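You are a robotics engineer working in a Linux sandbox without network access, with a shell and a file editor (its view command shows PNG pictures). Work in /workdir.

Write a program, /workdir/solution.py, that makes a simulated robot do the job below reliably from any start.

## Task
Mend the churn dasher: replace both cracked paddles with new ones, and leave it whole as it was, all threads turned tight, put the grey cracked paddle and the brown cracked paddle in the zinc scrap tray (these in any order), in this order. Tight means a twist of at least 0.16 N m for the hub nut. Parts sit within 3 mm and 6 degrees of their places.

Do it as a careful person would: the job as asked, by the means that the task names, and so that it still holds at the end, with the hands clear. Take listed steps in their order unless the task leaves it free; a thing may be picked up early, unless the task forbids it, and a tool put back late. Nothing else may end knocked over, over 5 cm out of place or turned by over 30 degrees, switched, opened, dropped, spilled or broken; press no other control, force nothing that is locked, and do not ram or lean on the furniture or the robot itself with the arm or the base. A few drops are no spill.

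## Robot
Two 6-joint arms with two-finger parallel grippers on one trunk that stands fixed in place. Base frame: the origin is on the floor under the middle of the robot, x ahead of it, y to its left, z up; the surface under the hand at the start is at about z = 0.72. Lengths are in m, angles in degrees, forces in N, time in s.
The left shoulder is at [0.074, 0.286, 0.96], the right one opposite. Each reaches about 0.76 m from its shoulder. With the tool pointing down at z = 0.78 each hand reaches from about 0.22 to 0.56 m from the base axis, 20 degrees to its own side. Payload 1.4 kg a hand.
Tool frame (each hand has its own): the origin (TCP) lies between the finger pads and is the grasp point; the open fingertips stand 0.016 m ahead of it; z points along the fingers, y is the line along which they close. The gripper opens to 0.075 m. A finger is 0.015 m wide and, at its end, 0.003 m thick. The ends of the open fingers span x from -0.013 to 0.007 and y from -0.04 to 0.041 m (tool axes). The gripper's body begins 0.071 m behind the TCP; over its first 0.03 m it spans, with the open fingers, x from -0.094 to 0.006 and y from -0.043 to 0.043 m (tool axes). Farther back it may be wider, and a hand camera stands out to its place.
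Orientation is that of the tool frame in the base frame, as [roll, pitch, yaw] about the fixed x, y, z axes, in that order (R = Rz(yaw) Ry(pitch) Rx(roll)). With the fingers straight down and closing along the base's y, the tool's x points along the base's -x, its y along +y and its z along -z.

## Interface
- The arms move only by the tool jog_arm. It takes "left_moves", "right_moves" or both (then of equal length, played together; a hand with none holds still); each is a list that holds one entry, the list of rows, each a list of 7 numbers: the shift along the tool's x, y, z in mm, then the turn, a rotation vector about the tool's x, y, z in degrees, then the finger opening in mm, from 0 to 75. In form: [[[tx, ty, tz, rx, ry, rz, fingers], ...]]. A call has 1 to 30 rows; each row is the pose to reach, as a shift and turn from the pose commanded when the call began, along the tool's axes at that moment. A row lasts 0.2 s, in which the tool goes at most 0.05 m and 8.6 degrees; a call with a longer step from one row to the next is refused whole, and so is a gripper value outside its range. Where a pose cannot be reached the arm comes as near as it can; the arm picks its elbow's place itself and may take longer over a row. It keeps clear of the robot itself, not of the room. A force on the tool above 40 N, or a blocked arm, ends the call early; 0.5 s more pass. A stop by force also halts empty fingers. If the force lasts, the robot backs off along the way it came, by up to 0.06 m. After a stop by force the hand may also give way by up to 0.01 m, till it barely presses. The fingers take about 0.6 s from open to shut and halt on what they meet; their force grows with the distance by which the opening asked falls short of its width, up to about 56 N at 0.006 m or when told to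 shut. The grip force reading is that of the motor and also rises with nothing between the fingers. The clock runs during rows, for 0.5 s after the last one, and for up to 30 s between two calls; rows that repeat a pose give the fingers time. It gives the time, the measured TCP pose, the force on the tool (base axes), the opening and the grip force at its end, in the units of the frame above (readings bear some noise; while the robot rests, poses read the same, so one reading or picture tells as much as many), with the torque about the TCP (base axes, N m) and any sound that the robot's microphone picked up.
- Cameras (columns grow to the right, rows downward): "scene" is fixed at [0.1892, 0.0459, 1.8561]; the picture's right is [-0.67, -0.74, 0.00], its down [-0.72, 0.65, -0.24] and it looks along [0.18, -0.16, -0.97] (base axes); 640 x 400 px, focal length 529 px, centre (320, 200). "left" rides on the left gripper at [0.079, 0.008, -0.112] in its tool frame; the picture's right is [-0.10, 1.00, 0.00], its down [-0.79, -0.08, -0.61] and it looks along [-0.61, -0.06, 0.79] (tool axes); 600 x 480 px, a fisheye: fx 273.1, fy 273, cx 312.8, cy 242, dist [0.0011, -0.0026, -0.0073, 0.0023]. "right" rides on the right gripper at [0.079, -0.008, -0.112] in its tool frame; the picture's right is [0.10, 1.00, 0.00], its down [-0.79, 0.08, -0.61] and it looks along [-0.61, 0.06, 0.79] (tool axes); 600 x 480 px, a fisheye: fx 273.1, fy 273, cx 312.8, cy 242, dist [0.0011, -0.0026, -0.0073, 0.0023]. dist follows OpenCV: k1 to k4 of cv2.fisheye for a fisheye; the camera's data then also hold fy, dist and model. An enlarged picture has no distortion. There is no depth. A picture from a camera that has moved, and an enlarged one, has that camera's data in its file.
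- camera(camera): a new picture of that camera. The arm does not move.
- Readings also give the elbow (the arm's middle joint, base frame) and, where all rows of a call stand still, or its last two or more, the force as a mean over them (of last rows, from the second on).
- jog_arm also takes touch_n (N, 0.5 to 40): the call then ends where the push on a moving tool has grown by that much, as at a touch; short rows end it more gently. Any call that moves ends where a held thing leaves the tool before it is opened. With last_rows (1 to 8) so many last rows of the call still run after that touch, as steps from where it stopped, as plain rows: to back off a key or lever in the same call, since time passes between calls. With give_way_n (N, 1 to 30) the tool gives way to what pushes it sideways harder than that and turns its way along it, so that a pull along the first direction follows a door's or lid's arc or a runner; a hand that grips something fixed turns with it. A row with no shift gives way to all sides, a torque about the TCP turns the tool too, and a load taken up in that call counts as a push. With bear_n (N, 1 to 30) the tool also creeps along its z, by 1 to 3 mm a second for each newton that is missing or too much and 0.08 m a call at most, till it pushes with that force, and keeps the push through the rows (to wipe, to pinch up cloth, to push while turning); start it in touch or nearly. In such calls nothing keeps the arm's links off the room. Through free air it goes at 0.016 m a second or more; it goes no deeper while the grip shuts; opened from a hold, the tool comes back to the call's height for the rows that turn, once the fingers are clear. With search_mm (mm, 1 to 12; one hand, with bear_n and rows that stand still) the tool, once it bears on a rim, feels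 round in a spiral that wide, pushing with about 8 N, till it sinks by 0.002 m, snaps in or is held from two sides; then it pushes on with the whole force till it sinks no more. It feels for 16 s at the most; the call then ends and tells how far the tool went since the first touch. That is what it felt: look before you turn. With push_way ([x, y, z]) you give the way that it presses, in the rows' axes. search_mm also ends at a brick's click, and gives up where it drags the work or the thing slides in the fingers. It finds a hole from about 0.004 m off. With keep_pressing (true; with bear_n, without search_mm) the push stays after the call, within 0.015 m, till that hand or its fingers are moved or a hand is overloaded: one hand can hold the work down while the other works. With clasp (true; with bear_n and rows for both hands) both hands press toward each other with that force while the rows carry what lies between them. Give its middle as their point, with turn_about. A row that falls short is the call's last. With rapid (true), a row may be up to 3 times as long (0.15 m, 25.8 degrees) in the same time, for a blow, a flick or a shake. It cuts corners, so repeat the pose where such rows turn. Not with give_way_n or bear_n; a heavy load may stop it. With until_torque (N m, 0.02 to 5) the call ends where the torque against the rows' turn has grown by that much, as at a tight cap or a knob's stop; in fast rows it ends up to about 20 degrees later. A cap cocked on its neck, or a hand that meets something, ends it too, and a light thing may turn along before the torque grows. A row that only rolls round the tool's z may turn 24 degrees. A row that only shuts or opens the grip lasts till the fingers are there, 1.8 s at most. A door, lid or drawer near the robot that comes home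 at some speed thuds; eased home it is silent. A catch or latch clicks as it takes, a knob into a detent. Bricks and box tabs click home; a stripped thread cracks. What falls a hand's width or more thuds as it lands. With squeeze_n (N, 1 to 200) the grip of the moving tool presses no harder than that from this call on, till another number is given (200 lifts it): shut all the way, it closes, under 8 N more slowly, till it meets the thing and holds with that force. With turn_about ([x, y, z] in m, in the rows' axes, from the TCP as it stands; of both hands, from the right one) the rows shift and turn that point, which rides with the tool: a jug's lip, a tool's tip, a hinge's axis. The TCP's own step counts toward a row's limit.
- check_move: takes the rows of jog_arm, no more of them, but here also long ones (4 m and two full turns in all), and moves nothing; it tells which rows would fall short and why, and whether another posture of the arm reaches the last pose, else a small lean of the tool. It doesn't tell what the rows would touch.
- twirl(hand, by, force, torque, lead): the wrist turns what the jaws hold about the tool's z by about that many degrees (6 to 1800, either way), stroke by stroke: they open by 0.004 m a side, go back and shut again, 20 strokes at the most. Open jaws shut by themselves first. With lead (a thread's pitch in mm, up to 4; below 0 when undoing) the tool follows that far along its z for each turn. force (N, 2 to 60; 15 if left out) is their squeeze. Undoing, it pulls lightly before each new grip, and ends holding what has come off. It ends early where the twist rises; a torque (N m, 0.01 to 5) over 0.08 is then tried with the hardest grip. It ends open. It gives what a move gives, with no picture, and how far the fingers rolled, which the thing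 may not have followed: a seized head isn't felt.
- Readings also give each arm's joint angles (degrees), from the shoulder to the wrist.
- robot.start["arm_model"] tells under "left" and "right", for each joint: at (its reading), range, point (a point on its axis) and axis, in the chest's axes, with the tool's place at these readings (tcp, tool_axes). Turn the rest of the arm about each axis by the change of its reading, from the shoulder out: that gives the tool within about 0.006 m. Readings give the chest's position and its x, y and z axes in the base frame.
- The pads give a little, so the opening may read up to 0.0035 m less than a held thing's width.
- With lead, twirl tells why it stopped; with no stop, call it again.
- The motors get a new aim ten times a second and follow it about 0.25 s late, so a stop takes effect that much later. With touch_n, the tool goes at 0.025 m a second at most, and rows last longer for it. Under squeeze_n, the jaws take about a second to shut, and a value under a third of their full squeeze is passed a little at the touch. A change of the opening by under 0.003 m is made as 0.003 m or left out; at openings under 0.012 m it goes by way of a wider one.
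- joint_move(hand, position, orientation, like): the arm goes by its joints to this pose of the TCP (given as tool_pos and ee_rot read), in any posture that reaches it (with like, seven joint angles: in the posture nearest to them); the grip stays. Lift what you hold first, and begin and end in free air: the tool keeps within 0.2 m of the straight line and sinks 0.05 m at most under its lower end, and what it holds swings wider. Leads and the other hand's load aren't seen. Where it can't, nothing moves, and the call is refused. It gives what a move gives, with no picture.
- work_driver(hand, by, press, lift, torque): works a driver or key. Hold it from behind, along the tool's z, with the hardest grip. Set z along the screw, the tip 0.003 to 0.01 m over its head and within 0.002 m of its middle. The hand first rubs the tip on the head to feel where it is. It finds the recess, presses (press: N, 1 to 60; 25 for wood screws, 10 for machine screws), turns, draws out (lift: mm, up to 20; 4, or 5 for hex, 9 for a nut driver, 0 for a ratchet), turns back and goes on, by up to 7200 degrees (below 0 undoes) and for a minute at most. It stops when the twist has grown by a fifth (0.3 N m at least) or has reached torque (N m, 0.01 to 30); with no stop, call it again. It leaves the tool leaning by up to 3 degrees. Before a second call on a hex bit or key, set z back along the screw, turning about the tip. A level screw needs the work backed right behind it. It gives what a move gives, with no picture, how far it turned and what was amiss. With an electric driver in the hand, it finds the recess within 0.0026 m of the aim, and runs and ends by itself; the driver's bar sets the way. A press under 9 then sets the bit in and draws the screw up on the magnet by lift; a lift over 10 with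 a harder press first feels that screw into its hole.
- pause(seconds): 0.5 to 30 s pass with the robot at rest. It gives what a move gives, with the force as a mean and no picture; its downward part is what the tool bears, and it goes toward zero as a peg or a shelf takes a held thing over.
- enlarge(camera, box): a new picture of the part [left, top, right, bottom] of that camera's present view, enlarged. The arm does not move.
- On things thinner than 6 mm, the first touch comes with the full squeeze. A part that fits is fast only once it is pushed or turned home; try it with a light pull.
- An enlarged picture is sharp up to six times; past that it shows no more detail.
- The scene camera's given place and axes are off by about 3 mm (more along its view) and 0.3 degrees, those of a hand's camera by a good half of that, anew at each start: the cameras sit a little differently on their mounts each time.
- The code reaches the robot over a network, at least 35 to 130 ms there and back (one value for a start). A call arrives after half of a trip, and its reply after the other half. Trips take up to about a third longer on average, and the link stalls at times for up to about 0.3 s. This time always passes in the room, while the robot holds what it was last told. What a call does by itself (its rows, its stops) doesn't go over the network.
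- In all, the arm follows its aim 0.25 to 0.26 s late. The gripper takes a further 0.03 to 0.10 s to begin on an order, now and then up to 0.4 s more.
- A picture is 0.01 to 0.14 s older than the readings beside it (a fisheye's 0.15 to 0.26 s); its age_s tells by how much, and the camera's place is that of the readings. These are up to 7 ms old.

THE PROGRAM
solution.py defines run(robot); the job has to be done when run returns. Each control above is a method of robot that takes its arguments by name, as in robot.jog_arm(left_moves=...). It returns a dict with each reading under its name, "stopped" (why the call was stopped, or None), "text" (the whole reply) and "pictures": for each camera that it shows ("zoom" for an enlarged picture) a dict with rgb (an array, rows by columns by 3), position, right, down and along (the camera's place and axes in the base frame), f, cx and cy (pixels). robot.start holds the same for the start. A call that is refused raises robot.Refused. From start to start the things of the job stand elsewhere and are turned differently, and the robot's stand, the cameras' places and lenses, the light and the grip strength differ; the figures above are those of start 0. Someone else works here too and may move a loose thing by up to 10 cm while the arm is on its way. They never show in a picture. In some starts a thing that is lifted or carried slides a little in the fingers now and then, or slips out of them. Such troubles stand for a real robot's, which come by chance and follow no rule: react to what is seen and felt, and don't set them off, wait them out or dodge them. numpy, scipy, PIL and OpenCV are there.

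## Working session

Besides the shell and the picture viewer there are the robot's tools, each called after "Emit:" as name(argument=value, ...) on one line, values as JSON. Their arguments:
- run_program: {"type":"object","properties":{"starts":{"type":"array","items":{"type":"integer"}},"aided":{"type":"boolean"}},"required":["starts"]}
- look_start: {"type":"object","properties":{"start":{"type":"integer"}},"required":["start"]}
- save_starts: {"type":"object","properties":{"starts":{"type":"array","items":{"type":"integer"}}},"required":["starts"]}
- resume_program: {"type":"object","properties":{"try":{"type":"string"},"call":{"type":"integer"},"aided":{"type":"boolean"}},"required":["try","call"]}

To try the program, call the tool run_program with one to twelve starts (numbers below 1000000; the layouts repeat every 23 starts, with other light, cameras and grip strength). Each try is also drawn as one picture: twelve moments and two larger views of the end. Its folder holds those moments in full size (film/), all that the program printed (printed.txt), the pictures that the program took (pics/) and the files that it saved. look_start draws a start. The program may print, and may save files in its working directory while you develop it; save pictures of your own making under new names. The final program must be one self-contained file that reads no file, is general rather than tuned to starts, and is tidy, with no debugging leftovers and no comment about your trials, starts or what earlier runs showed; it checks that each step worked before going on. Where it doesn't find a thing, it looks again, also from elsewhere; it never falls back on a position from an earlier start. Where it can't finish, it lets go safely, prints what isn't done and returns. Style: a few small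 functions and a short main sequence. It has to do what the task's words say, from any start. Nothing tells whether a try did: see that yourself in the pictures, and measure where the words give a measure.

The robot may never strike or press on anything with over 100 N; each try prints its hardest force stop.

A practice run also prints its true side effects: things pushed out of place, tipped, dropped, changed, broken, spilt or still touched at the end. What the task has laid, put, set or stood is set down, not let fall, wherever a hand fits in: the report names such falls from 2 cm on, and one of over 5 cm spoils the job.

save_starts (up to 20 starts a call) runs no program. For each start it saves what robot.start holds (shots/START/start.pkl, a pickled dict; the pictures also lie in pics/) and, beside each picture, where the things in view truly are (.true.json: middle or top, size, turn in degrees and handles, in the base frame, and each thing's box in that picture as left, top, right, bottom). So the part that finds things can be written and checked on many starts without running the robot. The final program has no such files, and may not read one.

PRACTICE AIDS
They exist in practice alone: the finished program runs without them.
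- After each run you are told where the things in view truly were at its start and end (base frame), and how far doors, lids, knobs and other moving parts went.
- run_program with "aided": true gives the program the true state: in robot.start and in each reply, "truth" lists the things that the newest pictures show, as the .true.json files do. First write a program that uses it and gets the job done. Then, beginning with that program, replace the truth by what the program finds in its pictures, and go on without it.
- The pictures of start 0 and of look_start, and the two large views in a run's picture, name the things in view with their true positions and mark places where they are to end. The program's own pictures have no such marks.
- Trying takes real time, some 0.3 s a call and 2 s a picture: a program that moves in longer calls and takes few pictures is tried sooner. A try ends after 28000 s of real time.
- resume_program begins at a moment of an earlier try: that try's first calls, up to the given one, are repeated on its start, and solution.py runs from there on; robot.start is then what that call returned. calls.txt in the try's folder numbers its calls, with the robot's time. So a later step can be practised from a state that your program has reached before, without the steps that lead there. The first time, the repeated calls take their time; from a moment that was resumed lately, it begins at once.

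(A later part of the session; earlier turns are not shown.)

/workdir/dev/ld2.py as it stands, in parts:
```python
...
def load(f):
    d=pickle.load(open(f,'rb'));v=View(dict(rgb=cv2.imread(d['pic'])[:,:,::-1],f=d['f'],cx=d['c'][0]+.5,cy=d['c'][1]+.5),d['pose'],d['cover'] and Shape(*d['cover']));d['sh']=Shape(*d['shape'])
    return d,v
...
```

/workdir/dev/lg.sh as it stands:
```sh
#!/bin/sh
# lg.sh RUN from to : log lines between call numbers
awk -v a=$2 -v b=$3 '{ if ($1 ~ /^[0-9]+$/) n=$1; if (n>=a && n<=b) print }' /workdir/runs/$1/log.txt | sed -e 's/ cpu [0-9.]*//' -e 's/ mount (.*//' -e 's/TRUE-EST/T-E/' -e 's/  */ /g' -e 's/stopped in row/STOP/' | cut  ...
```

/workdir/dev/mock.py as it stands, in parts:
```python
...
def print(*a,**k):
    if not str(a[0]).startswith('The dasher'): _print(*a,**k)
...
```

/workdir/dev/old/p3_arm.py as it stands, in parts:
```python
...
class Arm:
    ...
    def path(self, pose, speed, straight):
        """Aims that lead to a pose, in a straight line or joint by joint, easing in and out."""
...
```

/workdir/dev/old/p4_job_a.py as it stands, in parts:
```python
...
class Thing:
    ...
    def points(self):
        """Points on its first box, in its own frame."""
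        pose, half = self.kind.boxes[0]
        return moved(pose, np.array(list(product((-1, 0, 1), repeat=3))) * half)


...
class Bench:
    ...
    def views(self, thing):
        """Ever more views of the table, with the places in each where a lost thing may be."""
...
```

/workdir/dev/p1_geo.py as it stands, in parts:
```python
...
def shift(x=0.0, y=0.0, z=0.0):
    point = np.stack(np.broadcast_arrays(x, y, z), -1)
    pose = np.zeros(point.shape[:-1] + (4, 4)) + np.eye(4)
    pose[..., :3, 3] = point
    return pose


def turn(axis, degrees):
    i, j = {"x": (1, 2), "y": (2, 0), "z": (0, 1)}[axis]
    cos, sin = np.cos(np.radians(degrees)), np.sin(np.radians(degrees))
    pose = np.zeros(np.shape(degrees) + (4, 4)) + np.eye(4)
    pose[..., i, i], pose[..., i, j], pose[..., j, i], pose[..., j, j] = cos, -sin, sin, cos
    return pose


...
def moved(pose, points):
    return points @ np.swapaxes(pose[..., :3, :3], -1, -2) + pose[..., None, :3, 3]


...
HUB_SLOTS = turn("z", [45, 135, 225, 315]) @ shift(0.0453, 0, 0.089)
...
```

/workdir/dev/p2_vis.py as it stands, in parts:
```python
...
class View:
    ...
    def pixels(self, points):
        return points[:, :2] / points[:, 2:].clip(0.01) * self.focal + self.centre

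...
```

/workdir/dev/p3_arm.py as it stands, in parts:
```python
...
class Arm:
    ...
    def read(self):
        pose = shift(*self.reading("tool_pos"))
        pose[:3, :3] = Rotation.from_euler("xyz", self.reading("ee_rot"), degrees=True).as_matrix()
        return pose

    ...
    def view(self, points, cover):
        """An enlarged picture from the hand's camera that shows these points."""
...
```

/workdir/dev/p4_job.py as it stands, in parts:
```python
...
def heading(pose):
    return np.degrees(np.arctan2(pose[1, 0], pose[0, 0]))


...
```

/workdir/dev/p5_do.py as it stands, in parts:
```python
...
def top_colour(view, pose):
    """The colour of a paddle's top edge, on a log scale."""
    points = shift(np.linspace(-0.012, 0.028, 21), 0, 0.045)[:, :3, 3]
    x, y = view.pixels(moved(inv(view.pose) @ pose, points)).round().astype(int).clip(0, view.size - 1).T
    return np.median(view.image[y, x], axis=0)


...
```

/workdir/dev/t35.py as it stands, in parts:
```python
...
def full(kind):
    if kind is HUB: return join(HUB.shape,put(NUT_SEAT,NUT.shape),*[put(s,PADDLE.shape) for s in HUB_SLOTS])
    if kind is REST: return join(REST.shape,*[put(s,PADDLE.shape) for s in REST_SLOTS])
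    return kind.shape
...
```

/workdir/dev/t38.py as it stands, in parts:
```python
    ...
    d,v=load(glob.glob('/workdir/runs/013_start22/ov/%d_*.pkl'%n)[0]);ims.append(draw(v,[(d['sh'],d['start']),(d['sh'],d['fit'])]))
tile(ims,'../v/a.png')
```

```bash
cd /workdir/dev; ./lg.sh 014_start12 366 400 200; echo; ./lg.sh 014_start22 388 420 200
```

```text
366 654.7 r fingers<release<set_down<scrap 1 [299.9 -347.0 796.8|179.6 19.2 -150.3] err (1.0 3.3 0.2|-0.2 0.1 0.7) q [129.] F [ 0. -1. 1.] Mz -0.01 op 36.1 
367 656.0 r back_off<release<set_down<scrap 3 [300.7 -346.7 830.1|179.8 19.4 -150.2] err (0.7 0.4 3.3|-0.1 -0.3 -0.0) q [125.] F [ 1. -0. -2.] Mz 0.02 op 36.1 
368 657.2 r back_off<release<set_down<scrap 3 [294.1 -348.6 858.6|179.9 19.9 -150.0] err (-0.2 1.8 3.0|0.0 -0.8 0.2) q [123.] F [ 0. 1. -2.] Mz -0.03 op 36.1 
 LOOK grey paddle #370 [0.8 0.43 0.42] n279 d(0.0 -0.7 0.8|-0.3 -0.6 -0.0) T-E [-0. -0. -1.] yaw -150.0/-151 tilt 0/0 
371 661.4 r withdraw<travel<pick<scrap 7 [237.6 -502.0 979.5|-179.9 -0.5 149.7] err (-2.4 -2.0 -0.5|0.2 0.4 -0.3) q [80.] F [-2. 3. -3.] Mz 0.07 op 36.1 
373 670.9 l travel<pick<scrap 38 [292.9 -326.0 852.8|179.7 62.6 119.5] err (5.0 1.1 9.4|-0.3 -0.7 0.3) q [52.] F [ 1. -2. 2.] Mz -0.02 op 75.0 
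 LOOK grey paddle #375 [0.54 0.4 0.29] n266 d(1.9 -4.8 5.5|-1.1 -0.7 0.5) T-E [-2. 4. -7.] yaw -150.0/-150 tilt 0/1 
376 674.3 l move<descend<pick<scrap 4 [299.9 -346.9 848.1|-179.6 63.8 120.3] err (1.9 -0.1 12.8|-0.5 -0.4 -0.1) q [42.] F [-2. 8. 1.] Mz -0.03 op 75.0 
377 675.3 l move<descend<pick<scrap 2 [300.8 -347.1 846.0|-179.7 64.0 120.4] err (2.8 -0.3 10.8|-0.7 -0.5 0.1) q [42.] F [-0. 3. 1.] Mz -0.06 op 75.0 
378 676.1 l fingers<pick<scrap 1 [300.8 -347.5 846.4|-179.6 64.1 120.4] err (2.8 -0.6 11.2|-0.7 -0.6 0.1) q [42.] F [-0. 4. 2.] Mz -0.03 op 75.0 
379 677.4 l back_off<pick<scrap 3 [303.2 -346.7 884.9|-179.3 65.2 121.0] err (2.4 0.8 8.5|-1.0 -0.4 0.3) q [41.] F [ 3. -7. -1.] Mz 0.03 op 75.0 
380 678.4 l back_off<pick<scrap 2 [295.0 -330.9 899.9|-179.6 64.7 120.6] err (3.3 1.0 4.7|-0.6 -0.3 0.2) q [49.] F [ 1. -4. 0.] Mz -0.01 op 75.0 
!!! the fingers missed the grey paddle
381 679.7 l travel<pick<scrap 2 [288.1 -332.2 855.4|180.0 63.7 119.8] err (-1.0 -0.8 7.2|-0.4 -0.5 -0.2) q [51.] F [-0. -0. 1.] Mz -0.07 op 75.0 
 LOOK grey paddle #383 [0.6 0.46 0.43] n265 d(-0.4 0.5 -0.1|-0.3 -0.1 0.3) T-E [-2. 4. -7.] yaw -150.0/-150 tilt 0/2 
384 682.9 l move<descend<pick<scrap 3 [300.3 -347.9 844.2|-179.5 64.4 120.9] err (2.7 -1.7 9.1|-0.7 -0.5 0.1) q [42.] F [-3. 9. 2.] Mz -0.05 op 75.0 
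385 683.9 l move<descend<pick<scrap 2 [299.8 -346.4 841.4|-179.5 63.9 120.7] err (2.3 -0.2 6.3|-0.2 -0.3 -0.0) q [42.] F [ 1. -2. -0.] Mz 0.05 op 75.0 
386 684.8 l fingers<pick<scrap 1 [300.0 -346.2 841.0|-179.5 63.8 120.6] err (2.5 -0.1 5.9|-0.2 -0.3 -0.1) q [42.] F [-0. 2. 0.] Mz 0.00 op 75.0 
387 686.0 l back_off<pick<scrap 3 [302.5 -346.1 871.2|-179.5 63.6 120.7] err (2.5 0.1 0.2|0.2 0.1 0.1) q [40.] F [ 0. 0. -1.] Mz 0.03 op 75.0 
388 687.4 l back_off<pick<scrap 3 [294.9 -328.7 887.7|-179.8 63.6 120.5] err (3.9 2.0 -2.2|0.2 0.0 0.1) q [49.] F [ 3. -8. -1.] Mz 0.01 op 75.0 
!!! the fingers missed the grey paddle
389 689.5 l travel<pick<scrap 6 [290.5 -331.6 852.7|-179.8 64.3 121.0] err (1.9 -0.9 4.7|-0.6 -0.6 0.5) q [52.] F [ 1. -4. 0.] Mz -0.01 op 75.0 
 LOOK grey paddle #391 [0.52 0.49 0.2 ] n265 d(0.0 0.2 0.3|-0.1 -0.1 0.1) T-E [-2. 4. -7.] yaw -150.0/-150 tilt 0/2 
392 692.9 l move<descend<pick<scrap 3 [300.5 -346.2 842.5|-178.7 64.1 121.6] err (3.0 -0.3 7.2|-0.6 -0.0 0.0) q [43.] F [ 1. -2. -0.] Mz 0.03 op 75.0 
393 693.7 l move<descend<pick<scrap 1 [299.1 -345.8 839.3|-178.7 63.9 121.5] err (1.6 0.1 3.9|-0.4 0.1 -0.0) q [43.] F [1. 2. 1.] Mz -0.01 op 75.0 
394 695.0 l move<descend<pick<scrap 3 [298.2 -343.4 813.7|-179.4 62.9 120.8] err (0.7 2.5 -3.7|0.7 0.3 -0.1) q [43.] F [ 0. -1. 1.] Mz 0.02 op 75.0 
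395 695.9 l move<descend<pick<scrap 1 [297.6 -346.6 817.4|-179.4 63.9 121.1] err (0.1 -0.7 -0.0|-0.2 -0.2 0.2) q [43.] F [-2. 6. 1.] Mz -0.04 op 75.0 
396 696.9 l move<descend<pick<scrap 2 [296.9 -348.5 804.1|-178.5 64.2 121.3] err (-0.7 -2.6 4.7|-0.7 -0.0 -0.5) q [43.] F [-1. 3. 2.] Mz 0.04 op 75.0 
397 697.7 l move<descend<pick<scrap 1 [297.0 -346.0 799.5|-179.3 63.7 121.1] err (-0.6 -0.1 0.1|-0.0 -0.0 0.0) q [43.] F [0. 0. 1.] Mz -0.03 op 75.0 
398 699.3 l fingers<pick<scrap 1 [297.2 -345.8 799.1|-179.3 63.7 121.1] err (-0.3 0.1 -0.2|-0.0 -0.0 0.1) q [43.] F [-0. 0. 2.] Mz -0.06 op 64.3 
399 701.1 l pick<scrap 6 [298.1 -345.2 842.6|-179.8 62.8 120.9] err (0.9 0.7 -6.5|0.9 0.3 0.3) q [41.] F [ 1. -2. -1.] Mz 0.00 op 64.3 T-E [-2. 3. -7.] yaw -150.0/-149 tilt 1/1
 INSPECT grey paddle #401 [0.56] n162 d(-0.1 -0.9 -0.0|0.4 0.4 -0.5) T-E [-3. 4. -7.] yaw -150.0/-150 tilt 1/0 

388 701.6 l back_off<release<set_down<scrap 3 [514.7 134.5 805.4|-178.4 28.9 104.5] err (5.6 5.0 3.7|-0.1 -0.9 0.1) q [72.] F [ 6. -2. -1.] Mz 0.02 op 75.0 
 LOOK brown paddle #390 [0.71 0.3 0.26] n256 d(4.3 2.2 -3.9|0.1 0.7 0.4) T-E [-4. -0. -1.] yaw 14.0/14 tilt 90/90 
===== scrap 0 at call 390
391 707.8 l travel<pick<scrap 16 [328.5 268.8 842.7|-177.8 -61.5 -61.0] err (2.3 3.2 -1.6|0.6 -0.8 0.3) q [138.] F [-0. -2. 3.] Mz 0.01 op 75.0 
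 LOOK grey paddle #393 [0.72 0.69 0.56] n264 d(1.9 -3.5 0.8|-1.2 0.0 -0.2) T-E [ 1. 2. -3.] yaw -150.0/-150 tilt 0/1 
394 711.3 l move<descend<pick<scrap 5 [339.4 245.5 831.9|-180.0 -62.7 -59.8] err (2.3 -2.1 0.5|0.3 -0.6 -0.2) q [141.] F [-1. 0. 1.] Mz -0.03 op 75.0 
395 712.3 l move<descend<pick<scrap 1 [342.5 249.2 832.3|-178.8 -62.7 -60.5] err (5.4 1.7 0.9|0.5 -1.0 0.1) q [141.] F [ 0. -3. 2.] Mz 0.02 op 75.0 
396 713.5 l move<descend<pick<scrap 3 [344.6 248.7 827.7|-177.4 -66.9 -61.9] err (7.5 1.1 14.3|-2.8 -3.6 0.1) q [140.] F [-0. -1. 7.] Mz -0.04 op 75.0 
397 714.5 l move<descend<pick<scrap 2 [340.0 247.0 825.4|177.9 -66.4 -57.4] err (2.9 -0.5 12.0|-3.4 -1.7 0.2) q [140.] F [ 0. -0. 5.] Mz 0.00 op 75.0 
398 715.4 l fingers<pick<scrap 1 [339.9 247.1 825.5|177.8 -66.5 -57.2] err (2.8 -0.5 12.1|-3.5 -1.8 0.4) q [141.] F [ 2. -0. 4.] Mz -0.03 op 75.0 
399 716.6 l back_off<pick<scrap 3 [341.2 247.0 859.4|-177.7 -66.9 -61.2] err (1.3 -0.1 3.9|0.6 -1.7 0.2) q [142.] F [ 1. -0. -2.] Mz -0.02 op 75.0 
400 718.3 l back_off<pick<scrap 5 [334.8 265.3 876.5|-177.9 -66.4 -61.1] err (4.1 2.3 3.1|1.0 -1.4 0.0) q [137.] F [ 0. -2. -1.] Mz 0.00 op 75.0 
!!! the fingers missed the grey paddle
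401 719.8 l travel<pick<scrap 3 [327.2 264.7 844.7|179.0 -63.0 -58.2] err (-0.9 1.8 0.1|-0.2 -0.3 0.5) q [138.] F [-1. -2. -0.] Mz 0.04 op 75.0 
 LOOK grey paddle #403 [0.72 0.43] n264 d(-1.1 -0.0 0.5|-0.2 -0.0 2.2) T-E [-0. 2. -4.] yaw -148.0/-147 tilt 0/1 
404 723.8 l move<descend<pick<scrap 7 [337.4 246.2 833.5|-179.8 -63.0 -57.7] err (1.7 -1.3 1.6|0.3 -0.7 -0.2) q [144.] F [-1. -0. 2.] Mz 0.01 op 75.0 
405 724.7 l move<descend<pick<scrap 1 [339.4 250.4 830.8|-179.8 -62.9 -57.2] err (3.7 2.9 -1.1|0.3 -0.7 0.3) q [143.] F [-1. -0. 2.] Mz 0.00 op 75.0 
406 725.7 l move<descend<pick<scrap 2 [341.3 248.5 826.6|-177.7 -66.2 -59.7] err (5.6 1.1 12.7|-2.0 -3.1 -0.3) q [143.] F [-1. -0. 6.] Mz 0.00 op 75.0 
407 726.8 l move<descend<pick<scrap 2 [334.7 243.8 825.4|178.6 -66.1 -56.7] err (-1.0 -3.6 11.5|-2.7 -1.8 -0.5) q [144.] F [-0. -0. 5.] Mz 0.00 op 75.0 
408 727.6 l fingers<pick<scrap 1 [334.8 243.9 825.5|178.5 -66.2 -56.6] err (-0.9 -3.6 11.6|-2.8 -1.8 -0.5) q [144.] F [-0. 0. 5.] Mz -0.01 op 75.0 
409 728.8 l back_off<pick<scrap 3 [336.4 243.0 857.0|-177.1 -66.5 -60.9] err (1.6 -0.8 1.5|0.7 -1.7 -0.3) q [145.] F [ 0. 1. -3.] Mz -0.01 op 75.0 
410 730.5 l back_off<pick<scrap 5 [328.3 261.6 874.3|-177.0 -65.5 -60.9] err (3.2 2.2 0.7|1.6 -1.2 -0.2) q [141.] F [-0. -1. -3.] Mz 0.05 op 75.0 
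!!! the fingers missed the grey paddle
411 732.0 l travel<pick<scrap 3 [330.0 263.7 843.7|-178.8 -63.0 -58.0] err (3.8 1.2 -1.3|0.5 -1.1 0.5) q [142.] F [ 0. -0. 2.] Mz -0.03 op 75.0 
 LOOK grey paddle #413 [0.71 0.6 0.51] n256 d(-3.8 -2.4 -0.0|0.1 0.0 1.6) T-E [ 1. 2. -3.] yaw -146.0/-146 tilt 0/1 
414 735.9 l move<descend<pick<scrap 6 [334.8 245.9 832.8|-179.7 -62.7 -55.9] err (3.1 1.0 0.9|0.5 -0.7 0.1) q [147.] F [-0. 2. 1.] Mz -0.02 op 75.0 
415 736.7 l move<descend<pick<scrap 1 [333.2 245.5 830.9|179.7 -62.5 -55.5] err (1.4 0.7 -1.0|0.5 -0.3 -0.0) q [147.] F [ 0. -0. 1.] Mz 0.03 op 75.0 
416 737.8 l move<descend<pick<scrap 2 [338.5 249.1 814.0|-177.0 -63.0 -58.3] err (6.7 4.2 0.1|0.9 -1.8 0.1) q [146.] F [ 0. -1. 2.] Mz 0.03 op 75.0 
417 738.6 l move<descend<pick<scrap 1 [332.9 245.9 814.9|-179.7 -62.8 -55.8] err (1.2 1.0 1.0|0.4 -0.7 0.2) q [147.] F [ 0. 1. -4.] Mz 0.00 op 75.0 
418 739.8 l move<descend<pick<scrap 3 [336.8 248.1 796.4|-178.6 -63.0 -56.8] err (5.0 3.2 0.5|0.6 -1.2 0.2) q [145.] F [-1. 0. 3.] Mz 0.02 op 75.0 
419 740.7 l move<descend<pick<scrap 1 [331.3 244.8 796.2|179.6 -62.8 -55.3] err (-0.5 -0.0 0.3|0.2 -0.4 0.1) q [146.] F [1. 1. 2.] Mz 0.03 op 75.0 
420 742.2 l fingers<pick<scrap 1 [329.6 243.5 796.6|178.7 -62.9 -54.6] err (-2.1 -1.4 0.7|-0.1 -0.2 0.0) q [146.] F [-0. 1. 0.] Mz 0.00 op 64.4 
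```

```bash
cd /workdir/dev; ./lg.sh 014_start3 333 353 200; echo; ./lg.sh 014_start10 184 206 200;  ./lg.sh 014_start10 318 337 200
```

```text
335 596.9 r move<descend<pick<scrap 3 [294.4 -356.0 826.8|-176.6 -72.6 56.1] err (-1.0 0.3 0.4|0.3 0.3 -0.0) q [110.] F [-1. -0. 2.] Mz 0.07 op 75.0 
336 598.1 r move<descend<pick<scrap 3 [297.9 -359.0 807.3|-178.0 -72.7 57.5] err (2.5 -2.7 -1.1|0.2 -0.1 -0.0) q [107.] F [-1. 2. 2.] Mz 0.05 op 75.0 
337 598.9 r move<descend<pick<scrap 1 [294.9 -356.4 808.6|-178.0 -72.5 57.5] err (-0.5 -0.1 0.2|0.0 -0.1 -0.1) q [108.] F [ 0. -2. -1.] Mz -0.01 op 75.0 
338 599.8 r move<descend<pick<scrap 2 [297.5 -359.2 802.9|-176.0 -72.7 55.7] err (2.1 -2.9 12.5|0.5 0.4 0.1) q [106.] F [-1. 2. 7.] Mz 0.01 op 75.0 
339 600.8 r move<descend<pick<scrap 2 [298.3 -360.6 804.1|-172.8 -72.8 52.6] err (2.9 -4.3 13.7|1.2 1.0 0.0) q [106.] F [-0. 1. 5.] Mz -0.01 op 75.0 
340 601.5 r fingers<pick<scrap 1 [298.3 -360.7 804.1|-173.0 -72.9 52.8] err (2.9 -4.4 13.7|1.2 0.9 0.0) q [106.] F [-0. 1. 6.] Mz 0.00 op 75.0 
341 602.7 r back_off<pick<scrap 3 [299.4 -360.2 835.4|-173.9 -72.6 53.6] err (1.1 0.5 1.3|-0.4 -0.0 0.0) q [109.] F [ 0. -1. -2.] Mz 0.00 op 75.0 
342 603.9 r back_off<pick<scrap 3 [291.4 -379.0 850.7|-175.7 -72.6 55.3] err (2.7 -1.7 0.8|-0.7 -0.5 0.0) q [106.] F [ 0. 1. -1.] Mz -0.07 op 75.0 
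!!! the fingers missed the grey paddle
343 606.9 r travel<pick<scrap 5 [289.7 -367.6 848.3|-179.8 -50.4 59.1] err (0.5 -0.4 -0.1|-0.3 -0.4 -0.2) q [120.] F [-2. -0. 2.] Mz 0.00 op 75.0 
 LOOK grey paddle #345 [0.73 0.39] n263 d(0.7 -0.6 0.6|0.0 0.1 0.1) T-E [ 2. 1. -1.] yaw 149.0/150 tilt 0/1 
346 609.7 r move<descend<pick<scrap 3 [297.4 -353.2 831.5|-179.3 -50.2 59.0] err (-0.3 1.3 -0.8|-0.3 -0.1 0.1) q [122.] F [-2. -1. 2.] Mz 0.05 op 75.0 
347 610.7 r move<descend<pick<scrap 2 [299.4 -356.4 814.3|-179.1 -50.4 58.8] err (1.7 -2.0 -0.0|-0.1 -0.1 -0.1) q [121.] F [0. 2. 2.] Mz -0.04 op 75.0 
348 611.5 r move<descend<pick<scrap 1 [297.7 -353.3 814.7|-178.8 -50.5 58.7] err (0.0 1.2 0.4|0.1 0.0 0.1) q [122.] F [ 0. -3. -2.] Mz 0.00 op 75.0 
349 612.6 r move<descend<pick<scrap 2 [299.7 -356.4 796.6|-179.5 -50.5 59.2] err (2.0 -2.0 0.3|-0.1 -0.4 0.0) q [121.] F [-0. 0. 1.] Mz 0.02 op 75.0 
350 613.4 r move<descend<pick<scrap 1 [295.6 -353.6 795.8|-178.7 -50.4 58.5] err (-2.0 0.9 -0.6|0.1 0.1 -0.0) q [122.] F [ 1. -1. -3.] Mz 0.00 op 75.0 
351 614.8 r fingers<pick<scrap 1 [295.6 -353.5 796.3|-178.5 -50.2 58.5] err (-2.1 0.9 -0.1|-0.0 0.3 0.1) q [122.] F [1. 0. 0.] Mz -0.02 op 64.4 
352 616.6 r pick<scrap 6 [298.4 -355.0 848.1|-178.9 -50.1 58.9] err (2.8 -1.6 1.9|-0.3 -0.2 0.1) q [121.] F [-1. 1. -2.] Mz -0.03 op 64.4 T-E [ 2. -1. -1.] yaw 149.0/150 tilt 1/1
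 INSPECT grey paddle #354 [0.71 0.44 0.35] n252 d(0.1 -0.4 0.4|-0.4 -0.3 -0.2) T-E [ 1. -1. -1.] yaw 149.0/149 tilt 1/0 

184 328.1 l move<descend<pick<fit_new 1 [379.7 318.6 842.9|179.8 20.2 178.3] err (0.1 -0.3 -0.6|0.1 0.0 -0.0) q [110.] F [ 0. -0. -0.] Mz 0.01 op 36.3 
185 329.1 l move<descend<pick<fit_new 2 [379.1 320.2 824.0|179.8 20.1 178.6] err (-0.5 1.3 -1.4|0.1 0.2 0.3) q [112.] F [ 1. -0. 1.] Mz 0.04 op 36.3 
186 330.0 l move<descend<pick<fit_new 2 [378.5 319.4 807.3|-180.0 20.0 178.4] err (-1.1 0.5 -0.1|-0.1 0.3 -0.0) q [113.] F [-0. 1. 1.] Mz 0.03 op 36.3 
187 331.0 l fingers<pick<fit_new 1 [378.4 319.3 807.2|-180.0 20.0 178.4] err (-1.2 0.4 -0.2|-0.1 0.3 -0.0) q [113.] F [-0. -0. 2.] Mz 0.02 op 8.0 
188 332.8 l pick<fit_new 6 [378.8 318.2 858.3|-180.0 20.3 178.1] err (0.4 -1.1 1.0|-0.0 -0.4 -0.3) q [108.] F [ 0. 0. -2.] Mz 0.00 op 8.3 T-E [ 4. -0. -9.] yaw -2.0/-2 tilt 7/1
 INSPECT new paddle #190 [0.47 0.45 0.41] n156 d(0.7 -0.2 1.0|-0.3 -2.0 0.0) T-E [ 3. -0. -11.] yaw -2.0/-2 tilt 7/3 
191 338.4 l travel<set_down<fit_new 17 [270.5 -144.5 846.2|179.7 18.0 119.9] err (-1.1 -1.9 1.5|-0.2 -0.2 0.0) q [53.] F [-2. 5. -0.] Mz -0.05 op 8.0 T-E [ 0. -2. -15.] yaw -60.0/-60 tilt 8/0
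 INSPECT new paddle #193 [0.44 0.4 0.39] n185 d(2.0 -3.2 -6.7|-12.7 -7.3 0.2) T-E [-2. 1. -8.] yaw -60.0/-60 tilt 8/15 
!!! the left arm cannot reach [ 0.27 -0.15 0.81]
194 342.4 l travel<set_down<fit_new 6 [264.3 -112.6 850.2|179.8 3.4 59.6] err (-1.2 -0.2 -0.2|-0.3 0.3 -0.0) q [44.] F [-4. 8. -2.] Mz 0.05 op 8.0 T-E [-2. 2. -8.] yaw -121.0/-120 tilt 6/0
 INSPECT new paddle #196 [0.48 0.47 0.45] n187 d(2.3 3.8 -4.5|5.4 -3.1 0.0) T-E [-4. -2. -4.] yaw -121.0/-120 tilt 6/6 
197 345.4 l move<set_down<fit_new 4 [265.3 -111.1 816.9|180.0 9.1 59.7] err (-0.2 1.4 -1.2|0.3 0.2 0.0) q [55.] F [ 2. -3. -1.] Mz 0.02 op 8.0 T-E [-4. -2. -3.] yaw -121.0/-120 tilt 1/0
198 346.6 l set_down<fit_new 3 [266.3 -113.9 808.6|179.3 9.7 59.4] err (0.8 -1.5 9.6|-0.5 -0.1 -0.2) q [56.] F [ 1. -1. 6.] Mz -0.01 op 8.0 T-E [-4. -2. -3.] yaw -121.0/-120 tilt 1/0
199 347.3 l release<set_down<fit_new 1 [266.3 -114.0 809.1|179.2 9.7 59.4] err (0.0 -0.1 0.5|-0.1 -0.1 0.0) q [56.] F [ 1. -3. 3.] Mz 0.05 op 8.0 
200 348.3 l fingers<release<set_down<fit_new 1 [265.9 -113.9 808.2|179.2 9.7 59.4] err (-0.4 0.0 -0.4|-0.1 -0.1 0.0) q [56.] F [ 1. -2. 0.] Mz -0.06 op 36.0 
201 349.5 l back_off<release<set_down<fit_new 3 [267.3 -114.5 839.1|179.0 9.9 59.5] err (1.4 -0.6 0.9|-0.3 -0.1 0.1) q [53.] F [ 0. -1. -1.] Mz 0.02 op 36.0 
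202 350.6 l back_off<release<set_down<fit_new 3 [267.8 -110.6 867.7|179.3 9.7 59.5] err (0.4 0.2 -0.3|-0.0 0.1 0.1) q [49.] F [-1. 3. -2.] Mz 0.01 op 36.0 
 LOOK new paddle #204 [0.77 0.32] n186 d(-0.1 -1.7 -4.3|0.6 -0.1 -0.2) T-E [-3. -0. 2.] yaw -121.0/-120 tilt 0/0 
205 358.2 l withdraw<travel<pick<fit_new 25 [238.3 501.5 979.7|180.0 0.5 -149.8] err (-1.7 1.5 -0.3|0.3 -0.4 0.2) q [80.] F [3. 2. 1.] Mz 0.00 op 36.0 
206 361.8 r travel<pick<fit_new 15 [262.4 -117.3 853.8|180.0 30.8 -120.5] err (-1.1 3.5 2.3|0.5 -0.2 0.0) q [134.] F [2. 1. 1.] Mz -0.04 op 36.0 
 LOOK new paddle #208 [0.67 0.62 0.48] n280 d(-2.5 2.8 4.4|-0.0 0.5 0.1) T-E [-0. -3. -3.] yaw -121.0/-120 tilt 0/0 
318 566.8 r travel<pick<scrap 12 [355.3 -463.7 842.2|179.9 -61.3 30.9] err (0.7 3.2 -1.0|-0.1 0.4 0.3) q [116.] F [1. 0. 3.] Mz 0.01 op 74.5 
 LOOK brown paddle #320 [0.67 0.64 0.51] n263 d(-2.4 1.4 -0.7|0.2 -0.4 0.5) T-E [ 1. 2. -0.] yaw 121.0/121 tilt 0/0 
321 569.8 r move<descend<pick<scrap 3 [365.6 -455.9 826.8|179.7 -61.7 31.3] err (-1.6 0.9 -2.1|-0.1 0.4 -0.0) q [117.] F [-1. 0. 2.] Mz -0.01 op 74.5 
322 570.5 r move<descend<pick<scrap 1 [369.8 -459.3 829.4|178.4 -62.2 32.2] err (2.7 -2.5 0.4|-0.4 -0.4 -0.2) q [117.] F [-0. 1. -2.] Mz -0.04 op 74.5 
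323 571.7 r move<descend<pick<scrap 3 [370.6 -461.3 824.1|178.3 -65.4 32.3] err (3.4 -4.5 13.1|1.3 -3.1 -0.1) q [116.] F [-2. 2. 7.] Mz 0.00 op 74.5 
324 572.8 r move<descend<pick<scrap 2 [369.6 -459.2 822.6|179.9 -65.6 30.6] err (2.5 -2.5 11.6|1.9 -2.9 -0.5) q [116.] F [-1. -2. 3.] Mz -0.03 op 74.5 
325 573.5 r fingers<pick<scrap 1 [369.6 -459.3 822.7|179.9 -65.7 30.6] err (2.5 -2.5 11.7|2.0 -2.9 -0.5) q [116.] F [0. 0. 4.] Mz 0.00 op 74.5 
326 574.7 r back_off<pick<scrap 3 [369.9 -458.5 853.3|177.7 -65.7 33.1] err (0.3 0.7 0.6|-0.7 -0.5 0.5) q [117.] F [ 0. -2. -1.] Mz 0.04 op 74.5 
327 575.9 r back_off<pick<scrap 3 [354.7 -473.2 872.2|176.6 -65.4 33.7] err (0.8 -4.7 1.2|-1.3 -0.5 0.1) q [113.] F [ 0. -3. -2.] Mz 0.00 op 74.5 
!!! the fingers missed the brown paddle
328 577.7 r travel<pick<scrap 5 [350.2 -466.4 839.9|-179.7 -61.8 30.7] err (-1.8 -0.6 -2.4|0.2 0.4 -0.0) q [115.] F [0. 1. 2.] Mz -0.05 op 74.5 
 LOOK brown paddle #330 [0.69 0.44 0.27] n263 d(-0.8 1.8 0.3|0.0 -0.2 -1.0) T-E [ 1. 2. -1.] yaw 120.0/120 tilt 0/0 
331 581.0 r move<descend<pick<scrap 4 [365.8 -454.7 828.9|179.9 -62.3 30.2] err (-0.4 0.2 -0.4|0.3 0.1 0.1) q [119.] F [-1. -1. 2.] Mz -0.01 op 74.5 
332 581.9 r move<descend<pick<scrap 2 [370.2 -461.2 813.5|176.4 -62.7 33.0] err (4.0 -6.3 2.2|-0.9 -1.0 -0.2) q [118.] F [-1. -0. -0.] Mz 0.04 op 74.5 
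333 582.7 r move<descend<pick<scrap 1 [363.9 -450.9 810.1|-179.8 -62.4 29.8] err (-2.3 3.9 -1.2|0.4 0.1 0.0) q [119.] F [ 0. -2. -2.] Mz 0.02 op 74.5 
334 583.7 r move<descend<pick<scrap 2 [367.8 -457.8 794.5|177.0 -62.2 33.1] err (1.6 -3.0 1.2|-1.0 -0.5 0.4) q [117.] F [-1. 0. 1.] Mz -0.01 op 74.5 
335 584.4 r move<descend<pick<scrap 1 [365.0 -454.0 792.4|179.0 -62.0 31.2] err (-1.2 0.8 -0.9|-0.2 0.1 0.3) q [118.] F [ 0. -1. 1.] Mz -0.02 op 74.5 
336 585.9 r fingers<pick<scrap 1 [365.2 -454.1 792.6|179.4 -62.1 30.8] err (-1.0 0.8 -0.7|-0.1 0.2 0.2) q [118.] F [ 0. -1. 1.] Mz 0.01 op 64.4 
337 587.7 r pick<scrap 6 [365.4 -450.3 843.6|-179.4 -62.2 29.7] err (0.3 3.8 1.1|0.5 0.2 0.0) q [120.] F [ 0. -2. -3.] Mz 0.01 op 64.4 T-E [-1. -0. -1.] yaw 119.0/120 tilt 0/0
 INSPECT brown paddle #339 [0.7 0.51 0.48] n251 d(-0.3 -0.5 -0.8|-0.1 0.1 -0.5) T-E [-1. 0. -0.] yaw 119.0/120 tilt 1/0 
```

```bash
cd /workdir/dev; sleep 420; ls /workdir/runs/015_*/jog.pkl | wc -l; cat > t40.py <<'E'
exec(open('ld2.py').read())
def hubviews(run):
    fs=sorted(glob.glob('/workdir/runs/%s/ov/*look_dasher.pkl'%run))[:3]
    out=[]
    for f in fs:
        d,v=load(f);P=d['fit'];k=round(heading(P)/90);out.append((v,P@turn('z',-90*k)))
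    return out
if __name__=='__main__':
  for run in sorted(os.path.basename(p) for p in glob.glob('/workdir/runs/01[345]_*')):
    vs=hubviews(run)
    if len(vs)<3: continue
    c=np.mean([[top_colour(v,P@s) for s in HUB_SLOTS] for v,P in vs],0);r,g,b=c.T
    print(run[:3],run[9:].ljust(3),'g',g,'r-g',r-g,'r-b',r-b,'score',(g+5*(g-r)).round(2))
E
OMP_NUM_THREADS=1 python3 t40.py
```

```text
12
013 0   g [4.54 3.96 4.42 4.6 ] r-g [0.29 0.3  0.1  0.29] r-b [0.66 0.53 0.21 0.65] score [3.07 2.46 3.94 3.14]
013 11  g [4.5  4.12 4.49 4.66] r-g [0.29 0.34 0.1  0.29] r-b [0.63 0.62 0.21 0.66] score [3.04 2.42 4.   3.2 ]
013 13  g [4.32 4.01 4.27 4.62] r-g [0.28 0.3  0.09 0.3 ] r-b [0.57 0.5  0.17 0.67] score [2.94 2.52 3.83 3.12]
013 14  g [4.4  3.92 4.49 4.66] r-g [0.25 0.26 0.05 0.25] r-b [0.54 0.44 0.11 0.57] score [3.16 2.63 4.24 3.41]
013 16  g [4.64 4.15 4.44 4.6 ] r-g [0.28 0.33 0.1  0.28] r-b [0.6  0.57 0.19 0.62] score [3.26 2.51 3.95 3.18]
013 17  g [4.47 4.11 4.37 4.52] r-g [0.31 0.33 0.12 0.32] r-b [0.69 0.62 0.26 0.72] score [2.93 2.45 3.79 2.94]
013 2   g [4.34 4.01 4.26 4.35] r-g [0.22 0.24 0.02 0.22] r-b [0.48 0.42 0.04 0.49] score [3.26 2.82 4.18 3.26]
013 20  g [4.44 4.08 4.39 4.72] r-g [0.26 0.31 0.07 0.28] r-b [0.53 0.51 0.12 0.62] score [3.12 2.55 4.03 3.31]
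013 22  g [4.47 4.07 4.28 4.55] r-g [0.22 0.23 0.02 0.24] r-b [0.51 0.42 0.08 0.57] score [3.39 2.94 4.18 3.36]
013 3   g [4.5  3.75 4.18 4.38] r-g [0.3  0.27 0.1  0.31] r-b [0.63 0.43 0.19 0.65] score [3.02 2.41 3.67 2.84]
013 5   g [4.48 3.93 4.34 4.54] r-g [0.33 0.35 0.12 0.32] r-b [0.74 0.62 0.26 0.71] score [2.83 2.19 3.74 2.95]
013 7   g [4.59 4.1  4.57 4.74] r-g [0.31 0.34 0.12 0.31] r-b [0.7  0.61 0.23 0.69] score [3.02 2.4  3.99 3.22]
014 10  g [4.32 3.85 4.48 4.65] r-g [0.27 0.28 0.08 0.28] r-b [0.57 0.47 0.17 0.63] score [2.98 2.47 4.08 3.28]
014 11  g [4.57 4.2  4.51 4.66] r-g [0.29 0.34 0.1  0.3 ] r-b [0.64 0.64 0.21 0.68] score [3.1  2.48 4.01 3.17]
014 12  g [4.56 4.04 4.6  4.79] r-g [0.28 0.28 0.11 0.3 ] r-b [0.64 0.47 0.24 0.7 ] score [3.15 2.65 4.08 3.3 ]
014 14  g [4.53 3.99 4.54 4.72] r-g [0.25 0.25 0.05 0.25] r-b [0.56 0.44 0.12 0.58] score [3.28 2.73 4.28 3.45]
014 15  g [4.   3.68 3.95 4.33] r-g [0.32 0.35 0.13 0.35] r-b [0.69 0.64 0.3  0.81] score [2.38 1.91 3.29 2.57]
014 16  g [4.63 4.15 4.43 4.58] r-g [0.28 0.33 0.1  0.28] r-b [0.61 0.58 0.19 0.62] score [3.23 2.51 3.93 3.15]
014 22  g [4.5  4.1  4.31 4.58] r-g [0.22 0.23 0.02 0.24] r-b [0.53 0.43 0.08 0.58] score [3.4  2.93 4.19 3.39]
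014 3   g [4.47 3.76 4.2  4.38] r-g [0.3  0.27 0.11 0.31] r-b [0.62 0.44 0.2  0.64] score [2.99 2.38 3.65 2.84]
014 4   g [4.67 4.15 4.49 4.64] r-g [0.29 0.31 0.09 0.28] r-b [0.68 0.6  0.22 0.66] score [3.22 2.58 4.05 3.22]
014 7   g [4.69 4.06 4.56 4.73] r-g [0.31 0.34 0.12 0.31] r-b [0.7  0.62 0.24 0.69] score [3.13 2.34 3.95 3.19]
014 8   g [4.64 4.09 4.46 4.64] r-g [0.26 0.27 0.06 0.26] r-b [0.62 0.5  0.17 0.61] score [3.33 2.73 4.15 3.36]
014 9   g [4.48 4.01 4.42 4.61] r-g [0.25 0.25 0.04 0.23] r-b [0.58 0.45 0.11 0.57] score [3.22 2.75 4.23 3.44]
015 40  g [4.53 4.13 4.43 4.59] r-g [0.27 0.33 0.08 0.28] r-b [0.59 0.59 0.17 0.62] score [3.17 2.49 4.01 3.18]
015 41  g [4.46 4.01 4.33 4.45] r-g [0.27 0.31 0.07 0.27] r-b [0.64 0.6  0.18 0.65] score [3.13 2.45 3.99 3.08]
015 42  g [4.37 3.91 4.39 4.57] r-g [0.26 0.25 0.05 0.25] r-b [0.56 0.45 0.12 0.58] score [3.1  2.65 4.12 3.33]
015 43  g [4.32 4.02 4.32 4.67] r-g [0.25 0.28 0.07 0.28] r-b [0.53 0.49 0.14 0.62] score [3.07 2.62 3.97 3.3 ]
015 44  g [4.56 4.08 4.57 4.75] r-g [0.3  0.27 0.11 0.29] r-b [0.64 0.47 0.22 0.67] score [3.08 2.71 4.04 3.28]
015 46  g [4.76 4.18 4.61 4.77] r-g [0.27 0.3  0.07 0.26] r-b [0.6  0.54 0.17 0.6 ] score [3.44 2.67 4.24 3.45]
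015 47  g [4.56 4.11 4.41 4.53] r-g [0.29 0.35 0.1  0.3 ] r-b [0.62 0.62 0.19 0.61] score [3.09 2.35 3.89 3.04]
015 48  g [4.79 4.39 4.7  4.79] r-g [0.28 0.34 0.09 0.28] r-b [0.62 0.63 0.17 0.61] score [3.37 2.66 4.27 3.38]
015 51  g [3.86 3.56 3.75 3.87] r-g [0.24 0.17 0.08 0.25] r-b [0.49 0.27 0.17 0.51] score [2.66 2.71 3.36 2.65]
015 52  g [4.6  4.17 4.46 4.59] r-g [0.27 0.3  0.06 0.27] r-b [0.6  0.55 0.14 0.59] score [3.26 2.65 4.17 3.27]
015 54  g [4.6  4.04 4.45 4.62] r-g [0.23 0.25 0.02 0.23] r-b [0.54 0.48 0.08 0.54] score [3.46 2.78 4.34 3.49]
015 59  g [4.23 3.9  4.2  4.52] r-g [0.24 0.27 0.05 0.26] r-b [0.54 0.49 0.13 0.63] score [3.01 2.54 3.96 3.24]
```

```bash
cd /workdir/dev; cat > t41.py <<'E'
src=open('t40.py').read().split("if __name__")[0];exec(src)
def face(v,P,side,S=2):
    x,z=np.meshgrid(np.arange(-0.016,0.0325,0.001/S),np.arange(0.045,-0.045,-0.001/S))
    pts=np.c_[x.ravel(),np.full(x.size,side*0.0045),z.ravel()]
    px=v.pixels(moved(inv(v.pose)@P,pts)).astype(np.float32).reshape(*x.shape,2)
    im=cv2.remap(v.rgb,px,None,cv2.INTER_CUBIC)
    eye=(inv(P)@v.pose)[:3,3];cos=side*eye[1]/norm(eye)
    return im,cos
rows=[]
for run in ['015_start51','014_start15','013_start3','015_start48','015_start43']:
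    vs=hubviews(run);row=[]
    for k,s in enumerate(HUB_SLOTS):
        for side in(-1,1):
            fs=sorted([face(v,P@s,side) for v,P in vs],key=lambda f:-f[1])[:2]
            for im,cos in fs:
                im=(255*(im[:,:,::-1]/255.)**.6).astype(np.uint8).copy()
                if cos<0.03: im*=0
                cv2.putText(im,'%d %.2f'%(k,cos),(2,12),0,.4,(0,255,255));row.append(np.pad(im,((2,2),(2,2),(0,0))))
    rows.append(np.hstack(row))
cv2.imwrite('../v/a.png',np.vstack(rows))
E
python3 t41.py
```

```text
(no output)
```

View /workdir/v/a.png

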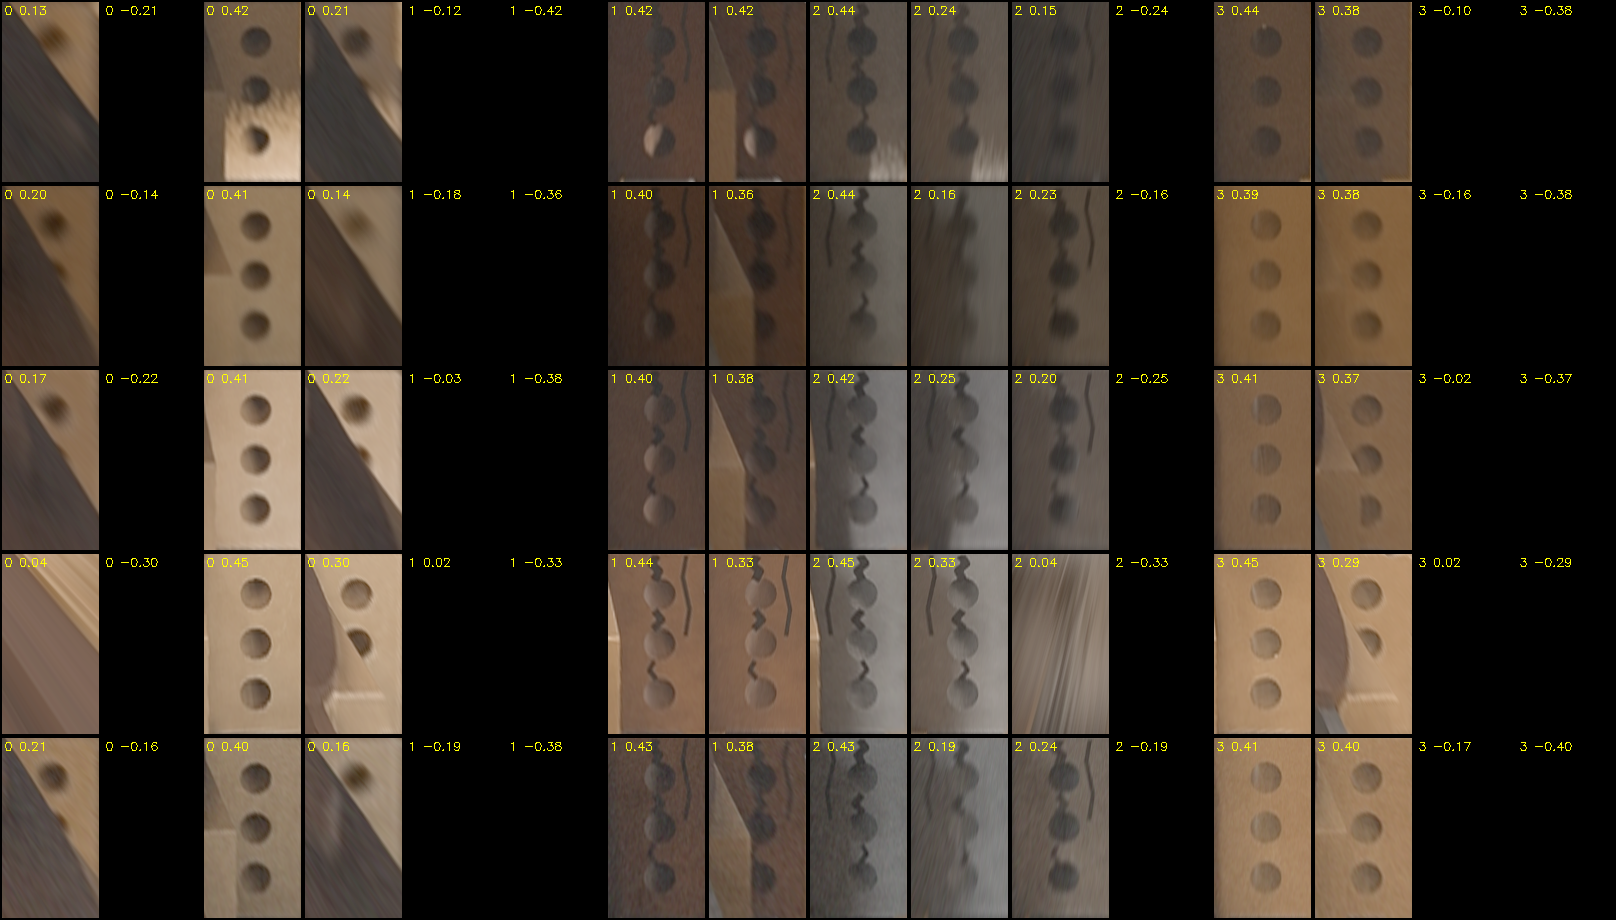

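```bash
cd /workdir/dev; cat > t42.py <<'E'
src=open('t40.py').read().split("if __name__")[0];exec(src)
def colours(view,pose,points):
    x,y=view.pixels(moved(inv(view.pose)@pose,points.reshape(-1,3))).round().astype(int).clip(0,view.size-1).T
    return view.image[y,x].reshape(points.shape)
def crack(views,place):
    eyes=np.array([(inv(hub@place)@view.pose)[:3,3] for view,hub in views])
    k=np.argmax(abs(eyes[:,1])/norm(eyes,axis=1));view,hub=views[k]
    z=np.add.outer((-0.0125,0.0125,0.0375),np.linspace(-0.003,0.003,5)).reshape(-1,1)
    pts=shift(np.linspace(-0.0015,0.0205,45),0.0045*np.sign(eyes[k,1]),z)[...,:3,3]
    g=colours(view,hub@place,pts).mean(2)
    fl=np.minimum(np.median(g[:,:10],1),np.median(g[:,-10:],1))
    return np.median(fl-g[:,10:-10].min(1))
for run in sorted(os.path.basename(p) for p in glob.glob('/workdir/runs/01[345]_*')):
    vs=hubviews(run)
    if len(vs)<3: continue
    c=np.mean([[top_colour(v,P@s) for s in HUB_SLOTS] for v,P in vs],0);r,g,b=c.T
    np.set_printoptions(precision=3)
    print(run[:3],run[9:].ljust(3),np.array([crack(vs,s) for s in HUB_SLOTS]),(r-3*g+2*b).round(2))
E
OMP_NUM_THREADS=1 python3 t42.py
```

```text
013 0   [-0.009  0.313  0.335 -0.018] [-0.43 -0.15 -0.14 -0.43]
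013 11  [-0.005  0.407  0.315 -0.028] [-0.39 -0.22 -0.13 -0.45]
013 13  [-0.001  0.163  0.254 -0.021] [-0.31 -0.1  -0.08 -0.43]
013 14  [-0.004  0.243  0.412 -0.015] [-0.35 -0.12 -0.08 -0.39]
013 16  [-0.003  0.398  0.429 -0.01 ] [-0.38 -0.16 -0.09 -0.39]
013 17  [ 0.008  0.356  0.364 -0.032] [-0.46 -0.25 -0.17 -0.49]
013 2   [ 0.012  0.226  0.342 -0.005] [-0.31 -0.13 -0.04 -0.32]
013 20  [-0.001  0.241  0.299 -0.025] [-0.27 -0.1  -0.03 -0.38]
013 22  [0.003 0.162 0.175 0.003] [-0.37 -0.17 -0.1  -0.42]
013 3   [-0.009  0.233  0.24  -0.008] [-0.37 -0.05 -0.07 -0.37]
013 5   [-0.005  0.312  0.314 -0.006] [-0.49 -0.2  -0.16 -0.48]
013 7   [ 0.007  0.365  0.449 -0.016] [-0.47 -0.2  -0.11 -0.46]
014 10  [ 0.003  0.229  0.363 -0.007] [-0.34 -0.11 -0.11 -0.44]
014 11  [-0.009  0.391  0.393 -0.049] [-0.4  -0.26 -0.12 -0.45]
014 12  [ 0.001  0.196  0.329 -0.023] [-0.43 -0.11 -0.17 -0.51]
014 14  [-0.     0.281  0.428 -0.014] [-0.36 -0.13 -0.07 -0.39]
014 15  [ 0.002  0.172  0.254 -0.02 ] [-0.42 -0.22 -0.2  -0.57]
014 16  [-0.002  0.396  0.455 -0.013] [-0.38 -0.18 -0.08 -0.39]
014 22  [0.016 0.205 0.165 0.018] [-0.39 -0.17 -0.1  -0.44]
014 3   [ 0.004  0.208  0.312 -0.01 ] [-0.36 -0.05 -0.07 -0.37]
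014 4   [-0.002  0.276  0.278 -0.018] [-0.5  -0.26 -0.17 -0.47]
014 7   [-0.003  0.427  0.404 -0.007] [-0.46 -0.2  -0.11 -0.45]
014 8   [-0.002  0.259  0.269 -0.021] [-0.45 -0.18 -0.15 -0.46]
014 9   [ 0.008  0.242  0.336 -0.011] [-0.41 -0.14 -0.11 -0.43]
015 40  [0.002 0.366 0.289 0.031] [-0.36 -0.19 -0.1  -0.39]
015 41  [-0.002  0.375  0.368 -0.011] [-0.48 -0.25 -0.16 -0.47]
015 42  [-0.     0.154  0.326 -0.012] [-0.36 -0.14 -0.09 -0.41]
015 43  [ 0.017  0.17   0.32  -0.018] [-0.31 -0.14 -0.07 -0.41]
015 44  [ 0.002  0.15   0.307 -0.006] [-0.39 -0.12 -0.13 -0.45]
015 46  [-0.011  0.356  0.476 -0.021] [-0.4  -0.16 -0.11 -0.41]
015 47  [ 0.001  0.34   0.332 -0.012] [-0.37 -0.18 -0.07 -0.34]
015 48  [-0.     0.437  0.388 -0.032] [-0.39 -0.23 -0.08 -0.38]
015 51  [-0.004  0.125  0.214 -0.018] [-0.26 -0.03 -0.1  -0.27]
015 52  [ 0.003  0.324  0.347 -0.013] [-0.4  -0.19 -0.1  -0.39]
015 54  [-0.002  0.212  0.351 -0.009] [-0.4  -0.19 -0.1  -0.41]
015 59  [ 0.002  0.159  0.316 -0.02 ] [-0.34 -0.17 -0.12 -0.49]
```

Emit:
save_starts(starts=[100,101,102,103,104,105,106,107,108,109,110,111,112,113,114,115,116,117,118,119])

```text
shots/100: start.pkl, pics/000_scene.true.json, pics/000_right.true.json, pics/000_left.true.json
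shots/101: start.pkl, pics/000_scene.true.json, pics/000_right.true.json, pics/000_left.true.json
shots/102: start.pkl, pics/000_scene.true.json, pics/000_right.true.json, pics/000_left.true.json
shots/103: start.pkl, pics/000_scene.true.json, pics/000_right.true.json, pics/000_left.true.json
shots/104: start.pkl, pics/000_scene.true.json, pics/000_right.true.json, pics/000_left.true.json
shots/105: start.pkl, pics/000_scene.true.json, pics/000_right.true.json, pics/000_left.true.json
shots/106: start.pkl, pics/000_scene.true.json, pics/000_right.true.json, pics/000_left.true.json
shots/107: start.pkl, pics/000_scene.true.json, pics/000_right.true.json, pics/000_left.true.json
shots/108: start.pkl, pics/000_scene.true.json, pics/000_right.true.json, pics/000_left.true.json
shots/109: start.pkl, pics/000_scene.true.json, pics/000_right.true.json, pics/000_left.true.json
shots/110: start.pkl, pics/000_scene.true.json, pics/000_right.true.json, pics/000_left.true.json
shots/111: start.pkl, pics/000_scene.true.json, pics/000_right.true.json, pics/000_left.true.json
shots/112: start.pkl, pics/000_scene.true.json, pics/000_right.true.json, pics/000_left.true.json
shots/113: start.pkl, pics/000_scene.true.json, pics/000_right.true.json, pics/000_left.true.json
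shots/114: start.pkl, pics/000_scene.true.json, pics/000_right.true.json, pics/000_left.true.json
shots/115: start.pkl, pics/000_scene.true.json, pics/000_right.true.json, pics/000_left.true.json
shots/116: start.pkl, pics/000_scene.true.json, pics/000_right.true.json, pics/000_left.true.json
shots/117: start.pkl, pics/000_scene.true.json, pics/000_right.true.json, pics/000_left.true.json
shots/118: start.pkl, pics/000_scene.true.json, pics/000_right.true.json, pics/000_left.true.json
shots/119: start.pkl, pics/000_scene.true.json, pics/000_right.true.json, pics/000_left.true.json
```

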